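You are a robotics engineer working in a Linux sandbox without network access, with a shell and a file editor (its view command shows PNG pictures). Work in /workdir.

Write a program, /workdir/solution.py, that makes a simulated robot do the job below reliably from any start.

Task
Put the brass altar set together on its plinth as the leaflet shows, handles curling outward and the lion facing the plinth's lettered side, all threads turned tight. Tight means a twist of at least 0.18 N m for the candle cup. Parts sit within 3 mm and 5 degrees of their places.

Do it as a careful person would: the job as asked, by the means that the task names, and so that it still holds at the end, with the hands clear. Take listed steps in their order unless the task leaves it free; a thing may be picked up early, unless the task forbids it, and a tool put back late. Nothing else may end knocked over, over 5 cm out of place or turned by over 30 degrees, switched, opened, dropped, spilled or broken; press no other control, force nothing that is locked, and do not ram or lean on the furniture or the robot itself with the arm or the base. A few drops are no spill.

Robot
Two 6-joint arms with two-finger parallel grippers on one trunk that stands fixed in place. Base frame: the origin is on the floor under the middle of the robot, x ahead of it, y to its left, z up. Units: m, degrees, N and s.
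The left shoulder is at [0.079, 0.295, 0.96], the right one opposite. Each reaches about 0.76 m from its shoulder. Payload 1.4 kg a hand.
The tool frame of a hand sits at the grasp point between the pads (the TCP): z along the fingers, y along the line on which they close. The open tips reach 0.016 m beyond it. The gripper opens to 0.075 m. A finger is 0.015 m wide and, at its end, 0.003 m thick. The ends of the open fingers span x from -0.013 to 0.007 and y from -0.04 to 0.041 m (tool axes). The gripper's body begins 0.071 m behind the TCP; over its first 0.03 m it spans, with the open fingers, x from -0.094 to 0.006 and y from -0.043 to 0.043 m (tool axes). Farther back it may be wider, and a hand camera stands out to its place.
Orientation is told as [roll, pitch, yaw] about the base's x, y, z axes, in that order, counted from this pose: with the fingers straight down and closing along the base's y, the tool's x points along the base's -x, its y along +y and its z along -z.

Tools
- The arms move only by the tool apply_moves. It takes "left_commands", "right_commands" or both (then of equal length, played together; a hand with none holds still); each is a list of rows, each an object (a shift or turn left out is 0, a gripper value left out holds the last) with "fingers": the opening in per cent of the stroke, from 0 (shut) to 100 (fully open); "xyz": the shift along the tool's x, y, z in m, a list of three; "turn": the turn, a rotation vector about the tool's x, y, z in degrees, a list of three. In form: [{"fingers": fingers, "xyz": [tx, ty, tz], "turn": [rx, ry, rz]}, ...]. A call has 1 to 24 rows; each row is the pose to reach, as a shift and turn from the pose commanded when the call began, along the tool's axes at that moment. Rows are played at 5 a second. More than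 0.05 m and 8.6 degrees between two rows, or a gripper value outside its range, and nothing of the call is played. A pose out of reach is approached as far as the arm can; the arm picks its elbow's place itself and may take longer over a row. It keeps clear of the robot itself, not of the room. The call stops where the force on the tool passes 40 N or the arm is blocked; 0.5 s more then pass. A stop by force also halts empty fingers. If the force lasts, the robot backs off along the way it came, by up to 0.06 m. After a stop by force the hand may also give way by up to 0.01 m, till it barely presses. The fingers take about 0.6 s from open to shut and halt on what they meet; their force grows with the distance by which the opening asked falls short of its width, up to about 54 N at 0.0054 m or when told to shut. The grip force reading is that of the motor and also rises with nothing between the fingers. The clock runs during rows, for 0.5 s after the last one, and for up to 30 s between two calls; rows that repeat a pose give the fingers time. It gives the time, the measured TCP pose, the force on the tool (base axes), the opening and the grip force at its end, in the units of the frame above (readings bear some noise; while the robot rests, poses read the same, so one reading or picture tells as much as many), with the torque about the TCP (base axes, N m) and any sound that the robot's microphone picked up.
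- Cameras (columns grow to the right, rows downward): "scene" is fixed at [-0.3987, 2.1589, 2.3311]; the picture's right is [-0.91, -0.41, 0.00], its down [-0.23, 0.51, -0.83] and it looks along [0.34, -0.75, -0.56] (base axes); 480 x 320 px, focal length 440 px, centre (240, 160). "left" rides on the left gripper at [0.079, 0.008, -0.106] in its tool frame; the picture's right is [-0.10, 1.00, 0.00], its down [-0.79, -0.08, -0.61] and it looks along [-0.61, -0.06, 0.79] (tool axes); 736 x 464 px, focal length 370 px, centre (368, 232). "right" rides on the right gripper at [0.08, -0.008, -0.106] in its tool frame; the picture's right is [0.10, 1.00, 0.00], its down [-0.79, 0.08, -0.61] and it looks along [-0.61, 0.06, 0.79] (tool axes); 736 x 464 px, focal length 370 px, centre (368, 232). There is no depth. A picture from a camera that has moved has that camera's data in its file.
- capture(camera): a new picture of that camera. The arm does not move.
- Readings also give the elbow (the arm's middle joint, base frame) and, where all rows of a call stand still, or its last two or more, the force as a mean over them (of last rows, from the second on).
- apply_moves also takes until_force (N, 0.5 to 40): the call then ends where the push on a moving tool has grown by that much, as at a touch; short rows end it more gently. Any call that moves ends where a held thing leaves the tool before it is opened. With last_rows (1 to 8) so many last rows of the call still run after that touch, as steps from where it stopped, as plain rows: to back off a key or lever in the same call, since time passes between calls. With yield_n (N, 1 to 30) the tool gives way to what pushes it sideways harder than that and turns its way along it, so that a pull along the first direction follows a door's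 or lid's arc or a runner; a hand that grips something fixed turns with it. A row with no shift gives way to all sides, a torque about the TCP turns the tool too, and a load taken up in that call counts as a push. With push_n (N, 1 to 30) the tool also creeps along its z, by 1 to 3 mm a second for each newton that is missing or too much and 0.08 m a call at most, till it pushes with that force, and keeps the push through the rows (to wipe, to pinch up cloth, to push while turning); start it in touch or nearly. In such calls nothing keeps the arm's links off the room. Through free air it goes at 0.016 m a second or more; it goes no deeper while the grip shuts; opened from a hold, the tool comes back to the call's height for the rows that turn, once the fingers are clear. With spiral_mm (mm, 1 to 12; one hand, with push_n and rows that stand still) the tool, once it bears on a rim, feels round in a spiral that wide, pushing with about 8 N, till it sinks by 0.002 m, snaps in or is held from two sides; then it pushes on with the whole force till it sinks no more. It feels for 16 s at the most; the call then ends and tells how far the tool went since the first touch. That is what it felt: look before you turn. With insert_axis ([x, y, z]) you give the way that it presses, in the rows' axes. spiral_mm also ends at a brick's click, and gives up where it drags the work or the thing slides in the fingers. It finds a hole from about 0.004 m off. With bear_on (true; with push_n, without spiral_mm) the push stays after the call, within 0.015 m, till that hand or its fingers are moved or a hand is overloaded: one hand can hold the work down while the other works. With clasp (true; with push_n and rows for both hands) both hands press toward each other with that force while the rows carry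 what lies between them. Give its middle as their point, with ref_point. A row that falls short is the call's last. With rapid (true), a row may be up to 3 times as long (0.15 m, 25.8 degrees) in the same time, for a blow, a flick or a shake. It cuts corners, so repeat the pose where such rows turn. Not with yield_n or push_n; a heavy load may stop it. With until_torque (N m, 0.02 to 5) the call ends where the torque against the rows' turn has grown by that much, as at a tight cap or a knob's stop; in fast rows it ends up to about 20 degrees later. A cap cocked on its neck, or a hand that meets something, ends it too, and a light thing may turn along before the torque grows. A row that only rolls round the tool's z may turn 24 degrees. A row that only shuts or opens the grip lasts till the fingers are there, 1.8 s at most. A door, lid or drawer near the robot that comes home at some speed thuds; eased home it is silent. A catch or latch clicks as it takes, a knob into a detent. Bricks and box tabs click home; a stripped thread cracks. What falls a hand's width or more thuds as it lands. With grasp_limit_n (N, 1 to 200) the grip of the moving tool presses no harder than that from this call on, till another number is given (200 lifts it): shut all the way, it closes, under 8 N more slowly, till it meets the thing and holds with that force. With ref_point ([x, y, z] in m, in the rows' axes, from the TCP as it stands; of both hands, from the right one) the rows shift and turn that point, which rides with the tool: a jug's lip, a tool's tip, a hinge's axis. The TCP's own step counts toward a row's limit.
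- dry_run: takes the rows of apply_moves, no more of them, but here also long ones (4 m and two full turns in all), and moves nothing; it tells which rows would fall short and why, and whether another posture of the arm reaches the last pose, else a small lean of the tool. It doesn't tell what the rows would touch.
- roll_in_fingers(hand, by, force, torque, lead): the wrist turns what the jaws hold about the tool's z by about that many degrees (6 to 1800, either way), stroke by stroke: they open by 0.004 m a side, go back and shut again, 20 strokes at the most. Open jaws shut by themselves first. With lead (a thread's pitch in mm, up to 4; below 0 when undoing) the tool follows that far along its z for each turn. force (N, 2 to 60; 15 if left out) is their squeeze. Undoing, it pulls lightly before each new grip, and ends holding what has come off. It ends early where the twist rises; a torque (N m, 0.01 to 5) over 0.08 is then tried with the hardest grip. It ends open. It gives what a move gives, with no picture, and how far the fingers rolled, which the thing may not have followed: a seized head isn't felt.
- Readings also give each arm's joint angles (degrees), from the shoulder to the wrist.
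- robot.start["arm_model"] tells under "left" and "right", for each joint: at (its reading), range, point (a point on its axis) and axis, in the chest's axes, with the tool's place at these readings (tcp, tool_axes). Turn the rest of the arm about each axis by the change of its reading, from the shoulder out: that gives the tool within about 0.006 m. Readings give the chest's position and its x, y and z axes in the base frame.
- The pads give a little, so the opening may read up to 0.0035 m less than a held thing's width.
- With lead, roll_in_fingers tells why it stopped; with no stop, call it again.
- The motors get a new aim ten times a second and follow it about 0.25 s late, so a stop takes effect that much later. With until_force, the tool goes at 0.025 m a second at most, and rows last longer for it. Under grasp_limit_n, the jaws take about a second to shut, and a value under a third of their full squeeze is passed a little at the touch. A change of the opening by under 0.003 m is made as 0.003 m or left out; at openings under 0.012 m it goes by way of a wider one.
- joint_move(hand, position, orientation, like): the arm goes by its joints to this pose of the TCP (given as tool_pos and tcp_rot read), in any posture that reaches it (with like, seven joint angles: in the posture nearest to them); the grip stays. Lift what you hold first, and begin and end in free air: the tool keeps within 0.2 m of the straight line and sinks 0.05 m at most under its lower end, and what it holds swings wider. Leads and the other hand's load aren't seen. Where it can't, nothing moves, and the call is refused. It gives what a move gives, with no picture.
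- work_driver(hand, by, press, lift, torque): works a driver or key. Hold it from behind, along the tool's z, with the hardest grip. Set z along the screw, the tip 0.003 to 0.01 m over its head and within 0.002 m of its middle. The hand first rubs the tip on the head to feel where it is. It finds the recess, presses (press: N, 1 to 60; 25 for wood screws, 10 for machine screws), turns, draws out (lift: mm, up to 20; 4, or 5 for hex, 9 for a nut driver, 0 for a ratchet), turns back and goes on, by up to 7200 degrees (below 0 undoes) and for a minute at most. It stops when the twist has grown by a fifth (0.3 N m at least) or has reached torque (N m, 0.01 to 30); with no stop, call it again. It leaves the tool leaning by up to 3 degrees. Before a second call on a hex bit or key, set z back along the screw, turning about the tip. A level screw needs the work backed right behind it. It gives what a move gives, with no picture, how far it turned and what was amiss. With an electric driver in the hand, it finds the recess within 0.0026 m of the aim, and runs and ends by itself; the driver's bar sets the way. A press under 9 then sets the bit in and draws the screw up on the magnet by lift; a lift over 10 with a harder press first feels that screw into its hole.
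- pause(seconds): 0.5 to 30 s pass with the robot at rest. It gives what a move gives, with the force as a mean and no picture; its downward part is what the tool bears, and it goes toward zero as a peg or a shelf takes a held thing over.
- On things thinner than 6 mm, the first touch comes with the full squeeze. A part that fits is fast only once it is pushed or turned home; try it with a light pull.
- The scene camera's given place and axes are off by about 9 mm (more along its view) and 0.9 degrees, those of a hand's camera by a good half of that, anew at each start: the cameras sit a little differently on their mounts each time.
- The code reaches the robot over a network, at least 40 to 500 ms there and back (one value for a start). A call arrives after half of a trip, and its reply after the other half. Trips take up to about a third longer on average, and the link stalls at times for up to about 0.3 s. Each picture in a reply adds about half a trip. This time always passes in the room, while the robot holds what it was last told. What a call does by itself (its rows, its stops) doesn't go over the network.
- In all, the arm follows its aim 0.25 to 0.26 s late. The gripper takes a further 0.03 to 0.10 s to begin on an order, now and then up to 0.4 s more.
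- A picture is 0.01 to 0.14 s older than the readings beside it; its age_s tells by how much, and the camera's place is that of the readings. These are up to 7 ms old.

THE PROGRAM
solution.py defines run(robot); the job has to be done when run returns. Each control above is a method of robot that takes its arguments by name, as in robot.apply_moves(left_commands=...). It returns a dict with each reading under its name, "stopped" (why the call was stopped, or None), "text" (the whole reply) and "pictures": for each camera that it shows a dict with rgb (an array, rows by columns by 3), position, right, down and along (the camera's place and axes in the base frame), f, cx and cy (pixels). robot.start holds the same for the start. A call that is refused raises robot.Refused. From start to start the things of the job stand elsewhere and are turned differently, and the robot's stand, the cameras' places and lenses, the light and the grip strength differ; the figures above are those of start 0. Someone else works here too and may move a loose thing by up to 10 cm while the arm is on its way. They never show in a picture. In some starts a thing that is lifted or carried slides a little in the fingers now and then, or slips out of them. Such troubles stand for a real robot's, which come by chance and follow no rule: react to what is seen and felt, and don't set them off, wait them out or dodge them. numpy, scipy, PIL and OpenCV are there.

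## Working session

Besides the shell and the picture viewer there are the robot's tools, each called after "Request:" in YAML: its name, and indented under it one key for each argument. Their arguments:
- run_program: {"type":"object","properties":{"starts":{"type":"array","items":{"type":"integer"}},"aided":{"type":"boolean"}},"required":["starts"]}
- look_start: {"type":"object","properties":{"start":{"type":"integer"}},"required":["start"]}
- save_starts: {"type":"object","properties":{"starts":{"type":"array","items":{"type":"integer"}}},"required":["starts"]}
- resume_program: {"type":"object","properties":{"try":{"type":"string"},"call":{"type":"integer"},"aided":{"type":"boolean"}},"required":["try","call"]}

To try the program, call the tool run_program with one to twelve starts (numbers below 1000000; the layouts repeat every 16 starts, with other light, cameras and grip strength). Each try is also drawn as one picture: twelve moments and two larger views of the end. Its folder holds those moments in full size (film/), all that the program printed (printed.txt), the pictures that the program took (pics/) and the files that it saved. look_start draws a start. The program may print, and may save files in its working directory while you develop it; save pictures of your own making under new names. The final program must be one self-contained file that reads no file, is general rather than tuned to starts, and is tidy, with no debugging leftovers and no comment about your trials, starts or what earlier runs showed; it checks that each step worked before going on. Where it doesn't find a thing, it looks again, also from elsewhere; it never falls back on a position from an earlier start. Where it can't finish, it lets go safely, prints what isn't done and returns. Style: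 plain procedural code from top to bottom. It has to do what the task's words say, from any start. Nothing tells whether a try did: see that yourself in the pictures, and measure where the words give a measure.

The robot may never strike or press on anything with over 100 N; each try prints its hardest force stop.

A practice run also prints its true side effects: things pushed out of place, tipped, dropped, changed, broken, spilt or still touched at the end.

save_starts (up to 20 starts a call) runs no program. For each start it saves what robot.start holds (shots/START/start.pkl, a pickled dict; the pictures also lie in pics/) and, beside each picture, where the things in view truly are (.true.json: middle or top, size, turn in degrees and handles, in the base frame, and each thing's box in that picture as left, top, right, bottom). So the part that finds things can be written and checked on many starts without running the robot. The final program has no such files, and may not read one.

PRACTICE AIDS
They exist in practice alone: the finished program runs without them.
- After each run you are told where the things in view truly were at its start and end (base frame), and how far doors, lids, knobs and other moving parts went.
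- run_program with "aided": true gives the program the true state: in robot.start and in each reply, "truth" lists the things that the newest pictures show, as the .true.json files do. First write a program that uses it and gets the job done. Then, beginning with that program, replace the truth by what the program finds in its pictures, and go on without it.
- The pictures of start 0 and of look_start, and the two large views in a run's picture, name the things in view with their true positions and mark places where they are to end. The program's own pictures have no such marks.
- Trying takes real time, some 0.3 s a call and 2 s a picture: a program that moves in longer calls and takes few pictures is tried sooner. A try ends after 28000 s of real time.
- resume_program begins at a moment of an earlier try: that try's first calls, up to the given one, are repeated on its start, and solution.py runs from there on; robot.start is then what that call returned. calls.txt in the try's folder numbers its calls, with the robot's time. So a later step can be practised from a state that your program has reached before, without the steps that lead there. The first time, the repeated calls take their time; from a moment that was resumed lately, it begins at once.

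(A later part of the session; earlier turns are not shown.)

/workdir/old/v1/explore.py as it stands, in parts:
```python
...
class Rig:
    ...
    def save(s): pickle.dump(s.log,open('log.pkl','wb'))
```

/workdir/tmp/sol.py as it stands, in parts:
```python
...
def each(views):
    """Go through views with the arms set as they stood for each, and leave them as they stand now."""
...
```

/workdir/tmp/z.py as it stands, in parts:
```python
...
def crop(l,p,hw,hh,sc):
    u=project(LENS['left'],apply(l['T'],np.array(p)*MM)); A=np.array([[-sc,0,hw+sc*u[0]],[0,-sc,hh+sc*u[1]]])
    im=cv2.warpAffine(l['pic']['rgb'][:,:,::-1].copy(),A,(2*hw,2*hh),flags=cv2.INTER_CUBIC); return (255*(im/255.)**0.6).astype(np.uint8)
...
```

Request:
run_program:
  starts: [41,42,45,46,47,48,51,52,53,54,55,59]

```text
start 41: the program ran to its end; ended at 1809 s after 874 calls; force stops 0; side effects: none; picture: runs/047_start41/film.png
truly, at the start (base frame, m): wooden plinth middle [0.48, 0.063, 0.757], turned -88.0 degrees; brass censer middle [0.607, 0.4, 0.788], turned -177.0 degrees; copper ash cup middle [0.619, 0.107, 0.763], turned -102.0 degrees; lion lid middle [0.417, 0.418, 0.771], turned 163.0 degrees; curled handle middle [0.341, 0.325, 0.747], turned 78.0 degrees; brass candlestick middle [0.594, -0.188, 0.806], turned -156.0 degrees; drip pan middle [0.63, -0.039, 0.748], turned 81.0 degrees; curled handle middle [0.603, 0.202, 0.747], turned -118.0 degrees; brass candlestick middle [0.484, -0.255, 0.806], turned -22.0 degrees; drip pan middle [0.547, -0.411, 0.748], turned -69.0 degrees; candle cup middle [0.325, -0.094, 0.755], turned -63.0 degrees; candle cup middle [0.38, 0.195, 0.755], turned -175.0 degrees
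truly, at the end (base frame, m): wooden plinth middle [0.48, 0.063, 0.757], turned -88.0 degrees; brass censer middle [0.48, 0.063, 0.815], turned -89.0 degrees; copper ash cup middle [0.481, 0.063, 0.853], turned -100.0 degrees; lion lid middle [0.482, 0.064, 0.899], turned -88.0 degrees; curled handle middle [0.48, 0.118, 0.86], turned 92.0 degrees; brass candlestick middle [0.476, 0.193, 0.832], turned -180.0 degrees; drip pan middle [0.476, 0.194, 0.879], turned 67.0 degrees; curled handle middle [0.482, 0.009, 0.86], turned -89.0 degrees; brass candlestick middle [0.484, -0.067, 0.832], turned 0.0 degrees; drip pan middle [0.483, -0.066, 0.879], turned 20.0 degrees; candle cup middle [0.484, -0.067, 0.905], turned -142.0 degrees; candle cup middle [0.476, 0.193, 0.905], turned -162.0 degrees
Setback: the censer is not where it should be
The altar set is put together.

start 42: the program ran to its end; ended at 1582 s after 831 calls; force stops 0; side effects: none; picture: runs/047_start42/film.png
truly, at the start (base frame, m): wooden plinth middle [0.505, 0.15, 0.757], turned -90.0 degrees; brass censer middle [0.495, 0.489, 0.788], turned 163.0 degrees; copper ash cup middle [0.391, 0.302, 0.763], turned 23.0 degrees; lion lid middle [0.379, 0.39, 0.771], turned -82.0 degrees; curled handle middle [0.404, 0.005, 0.747], turned 27.0 degrees; brass candlestick middle [0.695, -0.157, 0.806], turned -12.0 degrees; drip pan middle [0.375, -0.15, 0.748], turned 23.0 degrees; curled handle middle [0.302, 0.005, 0.747], turned 100.0 degrees; brass candlestick middle [0.629, -0.248, 0.806], turned 93.0 degrees; drip pan middle [0.434, -0.331, 0.748], turned -54.0 degrees; candle cup middle [0.6, -0.006, 0.755], turned 162.0 degrees; candle cup middle [0.471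, -0.089, 0.755], turned -155.0 degrees
truly, at the end (base frame, m): wooden plinth middle [0.505, 0.15, 0.757], turned -90.0 degrees; brass censer middle [0.506, 0.15, 0.815], turned -91.0 degrees; copper ash cup middle [0.507, 0.151, 0.853], turned 52.0 degrees; lion lid middle [0.507, 0.151, 0.899], turned -90.0 degrees; curled handle middle [0.507, 0.205, 0.86], turned 89.0 degrees; brass candlestick middle [0.505, 0.28, 0.832], turned -2.0 degrees; drip pan middle [0.506, 0.28, 0.879], turned 54.0 degrees; curled handle middle [0.506, 0.096, 0.86], turned -91.0 degrees; brass candlestick middle [0.505, 0.02, 0.832], turned 88.0 degrees; drip pan middle [0.506, 0.02, 0.879], turned 34.0 degrees; candle cup middle [0.505, 0.28, 0.905], turned 80.0 degrees; candle cup middle [0.505, 0.02, 0.905], turned 143.0 degrees
Setback: the candle cup 2 does not sit well
The altar set is put together.

start 45: the program ran to its end; ended at 1713 s after 964 calls; force stops 0; side effects: none; picture: runs/047_start45/film.png
truly, at the start (base frame, m): wooden plinth middle [0.554, 0.119, 0.757], turned -89.0 degrees; brass censer middle [0.596, 0.453, 0.788], turned 121.0 degrees; copper ash cup middle [0.433, 0.343, 0.763], turned -165.0 degrees; lion lid middle [0.676, 0.198, 0.771], turned 71.0 degrees; curled handle middle [0.362, 0.104, 0.747], turned -172.0 degrees; brass candlestick middle [0.68, -0.048, 0.806], turned 113.0 degrees; drip pan middle [0.414, -0.156, 0.748], turned 58.0 degrees; curled handle middle [0.572, -0.116, 0.747], turned -103.0 degrees; brass candlestick middle [0.568, -0.203, 0.806], turned -76.0 degrees; drip pan middle [0.484, -0.322, 0.748], turned 72.0 degrees; candle cup middle [0.424, 0.036, 0.755], turned -20.0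 degrees; candle cup middle [0.398, 0.25, 0.755], turned -124.0 degrees
truly, at the end (base frame, m): wooden plinth middle [0.554, 0.119, 0.757], turned -89.0 degrees; brass censer middle [0.554, 0.119, 0.815], turned -90.0 degrees; copper ash cup middle [0.555, 0.119, 0.853], turned -58.0 degrees; lion lid middle [0.556, 0.118, 0.899], turned -90.0 degrees; curled handle middle [0.554, 0.174, 0.86], turned 90.0 degrees; brass candlestick middle [0.552, 0.249, 0.832], turned 90.0 degrees; drip pan middle [0.552, 0.248, 0.879], turned 113.0 degrees; curled handle middle [0.554, 0.064, 0.86], turned -91.0 degrees; brass candlestick middle [0.557, -0.011, 0.832], turned 0.0 degrees; drip pan middle [0.556, -0.012, 0.879], turned 53.0 degrees; candle cup middle [0.557, -0.011, 0.905], turned -155.0 degrees; candle cup middle [0.552, 0.249, 0.905], turned 145.0 degrees
Setback: the ash cup is not where it should be
The altar set is put together.

start 46: the program ran to its end; ended at 1731 s after 846 calls; force stops 0; side effects: none; picture: runs/047_start46/film.png
truly, at the start (base frame, m): wooden plinth middle [0.505, 0.2, 0.757], turned -90.0 degrees; brass censer middle [0.687, 0.551, 0.788], turned 150.0 degrees; copper ash cup middle [0.669, 0.269, 0.763], turned 162.0 degrees; lion lid middle [0.504, 0.451, 0.771], turned 103.0 degrees; curled handle middle [0.411, 0.28, 0.747], turned 170.0 degrees; brass candlestick middle [0.571, -0.034, 0.806], turned -77.0 degrees; drip pan middle [0.658, 0.095, 0.748], turned 154.0 degrees; curled handle middle [0.363, 0.02, 0.747], turned 41.0 degrees; brass candlestick middle [0.434, -0.199, 0.806], turned 113.0 degrees; drip pan middle [0.45, -0.087, 0.748], turned -147.0 degrees; candle cup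 middle [0.344, 0.13, 0.755], turned 130.0 degrees; candle cup middle [0.354, -0.133, 0.755], turned -90.0 degrees
truly, at the end (base frame, m): wooden plinth middle [0.505, 0.2, 0.757], turned -90.0 degrees; brass censer middle [0.506, 0.2, 0.815], turned -91.0 degrees; copper ash cup middle [0.506, 0.2, 0.853], turned 148.0 degrees; lion lid middle [0.507, 0.199, 0.899], turned -91.0 degrees; curled handle middle [0.506, 0.255, 0.86], turned 87.0 degrees; brass candlestick middle [0.506, 0.33, 0.832], turned -92.0 degrees; drip pan middle [0.505, 0.33, 0.879], turned 163.0 degrees; curled handle middle [0.505, 0.143, 0.86], turned -91.0 degrees; brass candlestick middle [0.505, 0.07, 0.832], turned 88.0 degrees; drip pan middle [0.505, 0.07, 0.879], turned -71.0 degrees; candle cup middle [0.505, 0.07, 0.905], turned -156.0 degrees
Setback: the drip pan 1 is not where it should be
The altar set is put together.

start 47: the program ran to its end; ended at 2674 s after 1314 calls; force stops 0; side effects: none; picture: runs/047_start47/film.png
truly, at the start (base frame, m): wooden plinth middle [0.499, 0.133, 0.757], turned -90.0 degrees; brass censer middle [0.691, 0.412, 0.788], turned -91.0 degrees; copper ash cup middle [0.359, 0.339, 0.763], turned 4.0 degrees; lion lid middle [0.53, 0.493, 0.771], turned 65.0 degrees; curled handle middle [0.468, -0.093, 0.747], turned 64.0 degrees; brass candlestick middle [0.536, -0.212, 0.806], turned 149.0 degrees; drip pan middle [0.396, -0.194, 0.748], turned 18.0 degrees; curled handle middle [0.609, 0.164, 0.747], turned 0.0 degrees; brass candlestick middle [0.495, -0.316, 0.806], turned 14.0 degrees; drip pan middle [0.353, 0.016, 0.748], turned 112.0 degrees; candle cup middle [0.602, 0.035, 0.755],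 turned 99.0 degrees; candle cup middle [0.381, -0.088, 0.755], turned 77.0 degrees
truly, at the end (base frame, m): wooden plinth middle [0.499, 0.133, 0.757], turned -90.0 degrees; brass censer middle [0.5, 0.133, 0.815], turned -90.0 degrees; copper ash cup middle [0.501, 0.132, 0.853], turned 21.0 degrees; lion lid middle [0.502, 0.133, 0.899], turned -90.0 degrees; curled handle middle [0.501, 0.078, 0.86], turned -90.0 degrees; brass candlestick middle [0.499, 0.263, 0.832], turned 179.0 degrees; drip pan middle [0.5, 0.003, 0.879], turned -27.0 degrees; curled handle middle [0.5, 0.187, 0.86], turned 90.0 degrees; brass candlestick middle [0.5, 0.003, 0.832], turned -91.0 degrees; drip pan middle [0.499, 0.264, 0.879], turned -143.0 degrees; candle cup middle [0.499, 0.263, 0.905], turned 124.0 degrees; candle cup middle [0.5, 0.003, 0.905], turned 141.0 degrees
Setback: the left arm was stopped on its way: stopped in row 4 (left hand): the held thing left the tool; the commanded pose is now the measured one
Setback: the lid does not go into its place
Setback: the lid does not go into its place
Setback: the candlestick 2 does not go into its place
The altar set is put together.

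start 48: the program ran to its end; ended at 1820 s after 972 calls; force stops 0; side effects: none; picture: runs/047_start48/film.png
truly, at the start (base frame, m): wooden plinth middle [0.576, 0.152, 0.757], turned -89.0 degrees; brass censer middle [0.651, 0.491, 0.788], turned -75.0 degrees; copper ash cup middle [0.366, 0.229, 0.763], turned -4.0 degrees; lion lid middle [0.491, 0.389, 0.771], turned -2.0 degrees; curled handle middle [0.533, 0.549, 0.747], turned -100.0 degrees; brass candlestick middle [0.612, -0.145, 0.806], turned -150.0 degrees; drip pan middle [0.501, -0.122, 0.748], turned 55.0 degrees; curled handle middle [0.446, 0.278, 0.747], turned 55.0 degrees; brass candlestick middle [0.518, -0.218, 0.806], turned 90.0 degrees; drip pan middle [0.397, 0.007, 0.748], turned -169.0 degrees; candle cup middle [0.359, 0.375, 0.755], turned -83.0 degrees; candle cup middle [0.743, 0.092, 0.755], turned 85.0 degrees
truly, at the end (base frame, m): wooden plinth middle [0.576, 0.152, 0.757], turned -89.0 degrees; brass censer middle [0.577, 0.152, 0.815], turned -89.0 degrees; copper ash cup middle [0.578, 0.152, 0.853], turned 60.0 degrees; lion lid middle [0.579, 0.152, 0.899], turned -89.0 degrees; curled handle middle [0.577, 0.207, 0.86], turned 92.0 degrees; brass candlestick middle [0.574, 0.282, 0.832], turned 179.0 degrees; drip pan middle [0.578, 0.022, 0.879], turned 68.0 degrees; curled handle middle [0.578, 0.098, 0.86], turned -89.0 degrees; brass candlestick middle [0.578, 0.022, 0.832], turned 89.0 degrees; drip pan middle [0.574, 0.282, 0.879], turned -165.0 degrees; candle cup middle [0.574, 0.282, 0.905], turned 169.0 degrees; candle cup middle [0.578, 0.022, 0.905], turned -104.0 degrees
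The altar set is put together.

start 51: the program ran to its end; ended at 1689 s after 870 calls; force stops 0; side effects: none; picture: runs/047_start51/film.png
truly, at the start (base frame, m): wooden plinth middle [0.505, 0.15, 0.757], turned -90.0 degrees; brass censer middle [0.659, 0.326, 0.788], turned -81.0 degrees; copper ash cup middle [0.51, 0.418, 0.763], turned -8.0 degrees; lion lid middle [0.364, 0.343, 0.771], turned -115.0 degrees; curled handle middle [0.402, 0.211, 0.747], turned -169.0 degrees; brass candlestick middle [0.543, -0.332, 0.806], turned -116.0 degrees; drip pan middle [0.358, -0.043, 0.748], turned -135.0 degrees; curled handle middle [0.649, 0.107, 0.747], turned 111.0 degrees; brass candlestick middle [0.637, -0.192, 0.806], turned 137.0 degrees; drip pan middle [0.489, -0.153, 0.748], turned -23.0 degrees; candle cup middle [0.614, 0.208, 0.755], turned 34.0 degrees; candle cup middle [0.39, 0.057, 0.755], turned -165.0 degrees
truly, at the end (base frame, m): wooden plinth middle [0.505, 0.15, 0.757], turned -90.0 degrees; brass censer middle [0.505, 0.15, 0.815], turned -91.0 degrees; copper ash cup middle [0.506, 0.15, 0.853], turned -24.0 degrees; lion lid middle [0.507, 0.151, 0.899], turned -91.0 degrees; curled handle middle [0.506, 0.204, 0.86], turned 88.0 degrees; brass candlestick middle [0.505, 0.02, 0.832], turned -92.0 degrees; drip pan middle [0.506, 0.279, 0.879], turned -44.0 degrees; curled handle middle [0.505, 0.095, 0.86], turned -91.0 degrees; brass candlestick middle [0.505, 0.28, 0.832], turned 178.0 degrees; drip pan middle [0.505, 0.02, 0.879], turned -10.0 degrees; candle cup middle [0.505, 0.28, 0.905], turned 54.0 degrees; candle cup middle [0.505, 0.02, 0.905], turned -134.0 degrees
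Setback: the drip pan 1 is not where it should be
The altar set is put together.

start 52: the program ran to its end; ended at 1699 s after 851 calls; force stops 0; side effects: none; picture: runs/047_start52/film.png
truly, at the start (base frame, m): wooden plinth middle [0.513, 0.109, 0.757], turned -89.0 degrees; brass censer middle [0.539, 0.453, 0.788], turned 166.0 degrees; copper ash cup middle [0.332, 0.264, 0.763], turned 176.0 degrees; lion lid middle [0.386, 0.364, 0.771], turned -177.0 degrees; curled handle middle [0.337, 0.004, 0.747], turned -13.0 degrees; brass candlestick middle [0.544, -0.147, 0.806], turned 108.0 degrees; drip pan middle [0.681, -0.011, 0.748], turned -126.0 degrees; curled handle middle [0.451, -0.203, 0.747], turned 142.0 degrees; brass candlestick middle [0.534, -0.312, 0.806], turned 158.0 degrees; drip pan middle [0.698, -0.289, 0.748], turned 59.0 degrees; candle cup middle [0.412, 0.075, 0.755], turned -68.0 degrees; candle cup middle [0.401, -0.114, 0.755], turned 108.0 degrees
truly, at the end (base frame, m): wooden plinth middle [0.513, 0.109, 0.757], turned -89.0 degrees; brass censer middle [0.514, 0.109, 0.815], turned -90.0 degrees; copper ash cup middle [0.514, 0.11, 0.853], turned -139.0 degrees; lion lid middle [0.515, 0.11, 0.899], turned -90.0 degrees; curled handle middle [0.514, 0.164, 0.86], turned 90.0 degrees; brass candlestick middle [0.512, 0.239, 0.832], turned 89.0 degrees; drip pan middle [0.511, 0.239, 0.879], turned -83.0 degrees; curled handle middle [0.513, 0.055, 0.86], turned -90.0 degrees; brass candlestick middle [0.514, -0.021, 0.832], turned 179.0 degrees; drip pan middle [0.514, -0.02, 0.879], turned 94.0 degrees; candle cup middle [0.512, 0.239, 0.905], turned 96.0 degrees; candle cup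 middle [0.514, -0.021, 0.905], turned -172.0 degrees
Setback: the censer has slid in the fingers
The altar set is put together.

start 53: the program ran to its end; ended at 1715 s after 902 calls; force stops 0; side effects: none; picture: runs/047_start53/film.png
truly, at the start (base frame, m): wooden plinth middle [0.533, 0.098, 0.757], turned -89.0 degrees; brass censer middle [0.532, 0.377, 0.788], turned -17.0 degrees; copper ash cup middle [0.43, 0.523, 0.763], turned 133.0 degrees; lion lid middle [0.412, 0.359, 0.771], turned -166.0 degrees; curled handle middle [0.409, -0.027, 0.747], turned 59.0 degrees; brass candlestick middle [0.697, -0.05, 0.806], turned 10.0 degrees; drip pan middle [0.388, -0.275, 0.748], turned -180.0 degrees; curled handle middle [0.412, 0.06, 0.747], turned 98.0 degrees; brass candlestick middle [0.708, 0.078, 0.806], turned -117.0 degrees; drip pan middle [0.534, -0.261, 0.748], turned -10.0 degrees; candle cup middle [0.654, -0.134, 0.755], turned 77.0 degrees; candle cup middle [0.56, -0.372, 0.755], turned 62.0 degrees
truly, at the end (base frame, m): wooden plinth middle [0.533, 0.098, 0.757], turned -90.0 degrees; brass censer middle [0.534, 0.099, 0.815], turned -89.0 degrees; copper ash cup middle [0.534, 0.098, 0.853], turned 119.0 degrees; lion lid middle [0.535, 0.099, 0.899], turned -90.0 degrees; curled handle middle [0.534, 0.044, 0.86], turned -90.0 degrees; brass candlestick middle [0.534, -0.032, 0.832], turned -1.0 degrees; drip pan middle [0.534, -0.031, 0.879], turned 149.0 degrees; curled handle middle [0.533, 0.155, 0.86], turned 91.0 degrees; brass candlestick middle [0.532, 0.228, 0.832], turned -91.0 degrees; drip pan middle [0.532, 0.229, 0.879], turned 65.0 degrees; candle cup middle [0.532, 0.228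, 0.905], turned 170.0 degrees; candle cup middle [0.534, -0.032, 0.905], turned -158.0 degrees
Setback: the lid is not where it should be
The altar set is put together.

start 54: the program ran to its end; ended at 1641 s after 878 calls; force stops 0; side effects: none; picture: runs/047_start54/film.png
truly, at the start (base frame, m): wooden plinth middle [0.555, 0.15, 0.757], turned -90.0 degrees; brass censer middle [0.707, 0.246, 0.788], turned 42.0 degrees; copper ash cup middle [0.426, 0.348, 0.763], turned 47.0 degrees; lion lid middle [0.401, 0.48, 0.771], turned 133.0 degrees; curled handle middle [0.633, 0.454, 0.747], turned -50.0 degrees; brass candlestick middle [0.666, -0.132, 0.806], turned -152.0 degrees; drip pan middle [0.516, -0.314, 0.748], turned 91.0 degrees; curled handle middle [0.41, -0.073, 0.747], turned 175.0 degrees; brass candlestick middle [0.621, -0.238, 0.806], turned 10.0 degrees; drip pan middle [0.5, -0.143, 0.748], turned 118.0 degrees; candle cup middle [0.447, 0.174, 0.755], turned 37.0 degrees; candle cup middle [0.463, 0.269, 0.755], turned 8.0 degrees
truly, at the end (base frame, m): wooden plinth middle [0.555, 0.15, 0.757], turned -90.0 degrees; brass censer middle [0.556, 0.149, 0.815], turned -91.0 degrees; copper ash cup middle [0.556, 0.149, 0.853], turned -30.0 degrees; lion lid middle [0.557, 0.15, 0.899], turned -90.0 degrees; curled handle middle [0.556, 0.204, 0.86], turned 90.0 degrees; brass candlestick middle [0.555, 0.28, 0.832], turned 88.0 degrees; drip pan middle [0.554, 0.02, 0.879], turned 164.0 degrees; curled handle middle [0.555, 0.095, 0.86], turned -91.0 degrees; brass candlestick middle [0.555, 0.02, 0.832], turned 88.0 degrees; drip pan middle [0.555, 0.28, 0.879], turned 151.0 degrees; candle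 cup middle [0.555, 0.02, 0.905], turned -145.0 degrees; candle cup middle [0.555, 0.28, 0.905], turned -127.0 degrees
Setback: the candlestick 1 has slid in the fingers
The altar set is put together.

start 55: the program ran to its end; ended at 1749 s after 911 calls; force stops 0; side effects: none; picture: runs/047_start55/film.png
truly, at the start (base frame, m): wooden plinth middle [0.625, 0.071, 0.757], turned -105.0 degrees; brass censer middle [0.484, 0.435, 0.788], turned -174.0 degrees; copper ash cup middle [0.32, 0.285, 0.763], turned -56.0 degrees; lion lid middle [0.416, 0.289, 0.771], turned -161.0 degrees; brass candlestick middle [0.612, -0.173, 0.806], turned 24.0 degrees; drip pan middle [0.378, -0.159, 0.748], turned 6.0 degrees; curled handle middle [0.38, -0.008, 0.747], turned 133.0 degrees; brass candlestick middle [0.604, -0.334, 0.806], turned -141.0 degrees; drip pan middle [0.399, -0.436, 0.748], turned -165.0 degrees; candle cup middle [0.404, 0.08, 0.755], turned 166.0 degrees; candle cup middle [0.524, -0.226, 0.755], turned 140.0 degrees
truly, at the end (base frame, m): wooden plinth middle [0.625, 0.071, 0.757], turned -105.0 degrees; brass censer middle [0.625, 0.072, 0.815], turned -104.0 degrees; copper ash cup middle [0.626, 0.072, 0.853], turned -9.0 degrees; lion lid middle [0.627, 0.072, 0.899], turned -105.0 degrees; curled handle middle [0.639, 0.125, 0.86], turned 77.0 degrees; brass candlestick middle [0.658, 0.197, 0.832], turned 74.0 degrees; drip pan middle [0.659, 0.197, 0.879], turned 17.0 degrees; curled handle middle [0.612, 0.019, 0.86], turned -105.0 degrees; brass candlestick middle [0.592, -0.054, 0.832], turned -106.0 degrees; drip pan middle [0.592, -0.055, 0.879], turned -58.0 degrees; candle cup middle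 [0.658, 0.197, 0.905], turned -166.0 degrees; candle cup middle [0.592, -0.054, 0.905], turned -45.0 degrees
Setback: the candle cup 1 is not where it should be
The altar set is put together.

start 59: the program ran to its end; ended at 2000 s after 1203 calls; force stops 0; side effects: none; picture: runs/047_start59/film.png
truly, at the start (base frame, m): wooden plinth middle [0.478, 0.179, 0.757], turned -85.0 degrees; brass censer middle [0.664, 0.507, 0.788], turned 155.0 degrees; copper ash cup middle [0.339, 0.346, 0.763], turned 91.0 degrees; lion lid middle [0.507, 0.465, 0.771], turned -171.0 degrees; curled handle middle [0.331, 0.033, 0.747], turned -131.0 degrees; brass candlestick middle [0.6, -0.128, 0.806], turned 10.0 degrees; drip pan middle [0.653, 0.156, 0.748], turned 173.0 degrees; curled handle middle [0.362, 0.434, 0.747], turned -153.0 degrees; brass candlestick middle [0.638, -0.269, 0.806], turned 48.0 degrees; drip pan middle [0.441, -0.222, 0.748], turned 22.0 degrees; candle cup middle [0.321, 0.286, 0.755], turned 54.0 degrees; candle cup middle [0.495, -0.104, 0.755], turned 4.0 degrees
truly, at the end (base frame, m): wooden plinth middle [0.478, 0.179, 0.757], turned -85.0 degrees; brass censer middle [0.479, 0.18, 0.815], turned -85.0 degrees; copper ash cup middle [0.479, 0.18, 0.853], turned -9.0 degrees; lion lid middle [0.479, 0.18, 0.899], turned -85.0 degrees; curled handle middle [0.484, 0.125, 0.86], turned -85.0 degrees; brass candlestick middle [0.466, 0.309, 0.832], turned 4.0 degrees; drip pan middle [0.467, 0.308, 0.879], turned -108.0 degrees; curled handle middle [0.474, 0.236, 0.86], turned 95.0 degrees; brass candlestick middle [0.489, 0.05, 0.832], turned 94.0 degrees; drip pan middle [0.49, 0.05, 0.879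], turned -3.0 degrees; candle cup middle [0.466, 0.309, 0.905], turned 102.0 degrees; candle cup middle [0.489, 0.05, 0.905], turned -152.0 degrees
Setback: the handle 2 has slid in the fingers
Setback: the lid does not go into its place
Setback: the lid does not go into its place
Setback: the lid does not go into its place
The altar set is put together.
```

```bash
cd /workdir
for s in 47 59; do echo == $s; sed -n '/MOVE lid/,/PLACED lid/p' runs/047_start$s/trace.txt | grep -E "MOVE|seated|SETB|PLACED" | cut -c1-100; done; for p in censer "ash cup" lid "handle" "candlestick" "drip pan"; do grep -h -A1 "PLACED $p" runs/04[47]_*/trace.txt | grep misfit | sed 's/.*\[ *\([-0-9. ]*\)\] \(.*\)/\1 \2/' | awk -v p="$p" '{n++; x+=$1; y+=$2; xx+=$1*$1; yy+=$2*$2; a+=$4} END{printf "%s n%d x %.2f sd %.2f y %.2f sd %.2f ang %.2f\n",p,n,x/n,sqrt(xx/n-x*x/n/n),y/n,sqrt(yy/n-y*y/n/n),a/n}'; done; python3 -c "
from PIL import Image
im=Image.open('runs/047_start46/film.png'); im.crop((0,600,620,1000)).save('tmp/m.png')"
```

```text
== 47
[337 611 1762] MOVE lid left place 0.51 58.00 30.00 29.87
[352 646 1811] SETBACK the left arm was stopped on its way: stopped in row 4 (left hand): the held t
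[382 690 1936] MOVE lid left place 0.51 58.00 30.00 29.76
[419 776 2078] seated? [ 0.95 -1.79  5.26] 0.77
[442 810 2165] seated? [-0.52  0.53  5.31] 1.08
[466 845 2248] seated? [-0.75  0.86  5.24] 0.77
[488 877 2325] seated? [-0.33 -0.72  5.19] 0.58
[510 909 2408] seated? [-0.32  0.01  4.93] 1.24
[513 913 2422] SETBACK the lid does not go into its place
[513 913 2422] MOVE lid left place 0.08 58.00 29.45 29.71
[537 958 2517] seated? [-0.27  0.22  5.13] 1.41
[558 992 2604] seated? [0.37 0.88 5.48] 0.28
[581 1027 2704] seated? [-0.31 -0.32  5.29] 0.75
[603 1059 2780] seated? [0.95 0.25 5.21] 0.74
[624 1092 2857] seated? [-0.44 -0.9   5.46] 0.60
[627 1096 2872] SETBACK the lid does not go into its place
[680 1178 2991] MOVE lid left place 0.03 20.00 30.00 29.46
[714 1248 3108] seated? [ 0.85  0.43 -0.51] 0.10
[719 1254 3125] PLACED lid
== 59
[256 374 1185] MOVE lid left place 0.56 58.00 30.30 30.09
[293 436 1307] seated? [ 0.5  -0.17  4.07] 1.13
[316 462 1381] seated? [-0.3  -0.69  2.91] 0.65
[339 488 1450] seated? [-0.77  0.34  4.85] 0.58
[362 515 1518] seated? [0.14 0.31 4.63] 0.72
[385 542 1584] seated? [ 0.46 -0.31  4.04] 1.24
[388 545 1602] SETBACK the lid does not go into its place
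[388 545 1603] MOVE lid left place 0.09 58.00 30.47 30.62
[417 589 1693] seated? [1.11 0.47 4.18] 1.39
[440 616 1777] seated? [-0.42 -0.75  3.04] 1.02
[463 643 1848] seated? [-0.33 -0.68  3.19] 1.08
[486 671 1929] seated? [0.7  0.37 4.1 ] 0.90
[508 698 2008] seated? [-0.59 -0.07  4.7 ] 1.17
[511 701 2028] SETBACK the lid does not go into its place
[511 701 2029] MOVE lid left place 0.09 58.00 29.88 30.16
[538 743 2131] seated? [-0.35 -0.63  2.64] 0.61
[561 769 2192] seated? [ 0.66 -0.06  3.85] 1.02
[584 794 2259] seated? [-0.32 -0.63  2.77] 0.81
[608 822 2336] seated? [ 0.93 -0.4   4.25] 0.82
[631 850 2405] seated? [-0.37 -0.63  2.77] 0.88
[634 854 2418] SETBACK the lid does not go into its place
[689 920 2534] MOVE lid left place 0.52 58.00 30.00 29.93
[728 992 2661] seated? [-0.16  0.2   1.36] 1.01
[733 997 2675] PLACED lid
censer n19 x 0.58 sd 0.57 y -0.02 sd 0.59 ang 0.38
ash cup n19 x 0.34 sd 0.25 y -0.03 sd 0.29 ang 0.34
lid n19 x 0.55 sd 0.27 y 0.22 sd 0.35 ang 0.52
handle n38 x -0.11 sd 0.33 y -0.31 sd 0.92 ang 1.24
candlestick n39 x 0.51 sd 0.67 y 0.07 sd 0.51 ang 0.47
drip pan n38 x 0.27 sd 0.57 y -0.06 sd 0.44 ang 0.38
```

View /workdir/tmp/m.png

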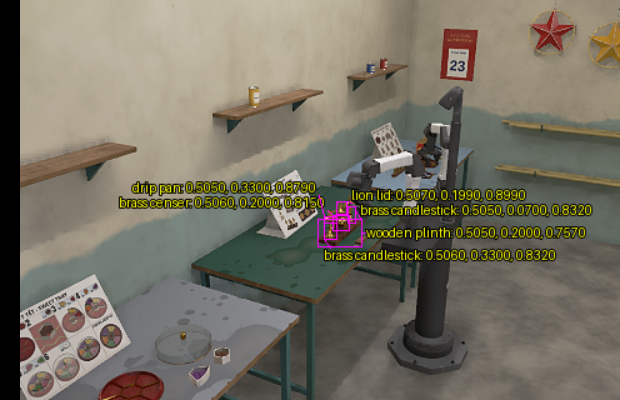

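```bash
cd /workdir; ls; wc -l dev/*.py
```

```text
data
dev
old
pics
runs
shots
solution.py
start0
tmp
     7 dev/build.py
    56 dev/devtools.py
     3 dev/p0_dev.py
   228 dev/p1_geometry.py
   159 dev/p2_shapes.py
   208 dev/p3_frames.py
   242 dev/p4_vision.py
   216 dev/p5_motion.py
   328 dev/p6_scene.py
   382 dev/p7_plan.py
   379 dev/p8_skills.py
   221 dev/p9_run.py
  2429 total
```

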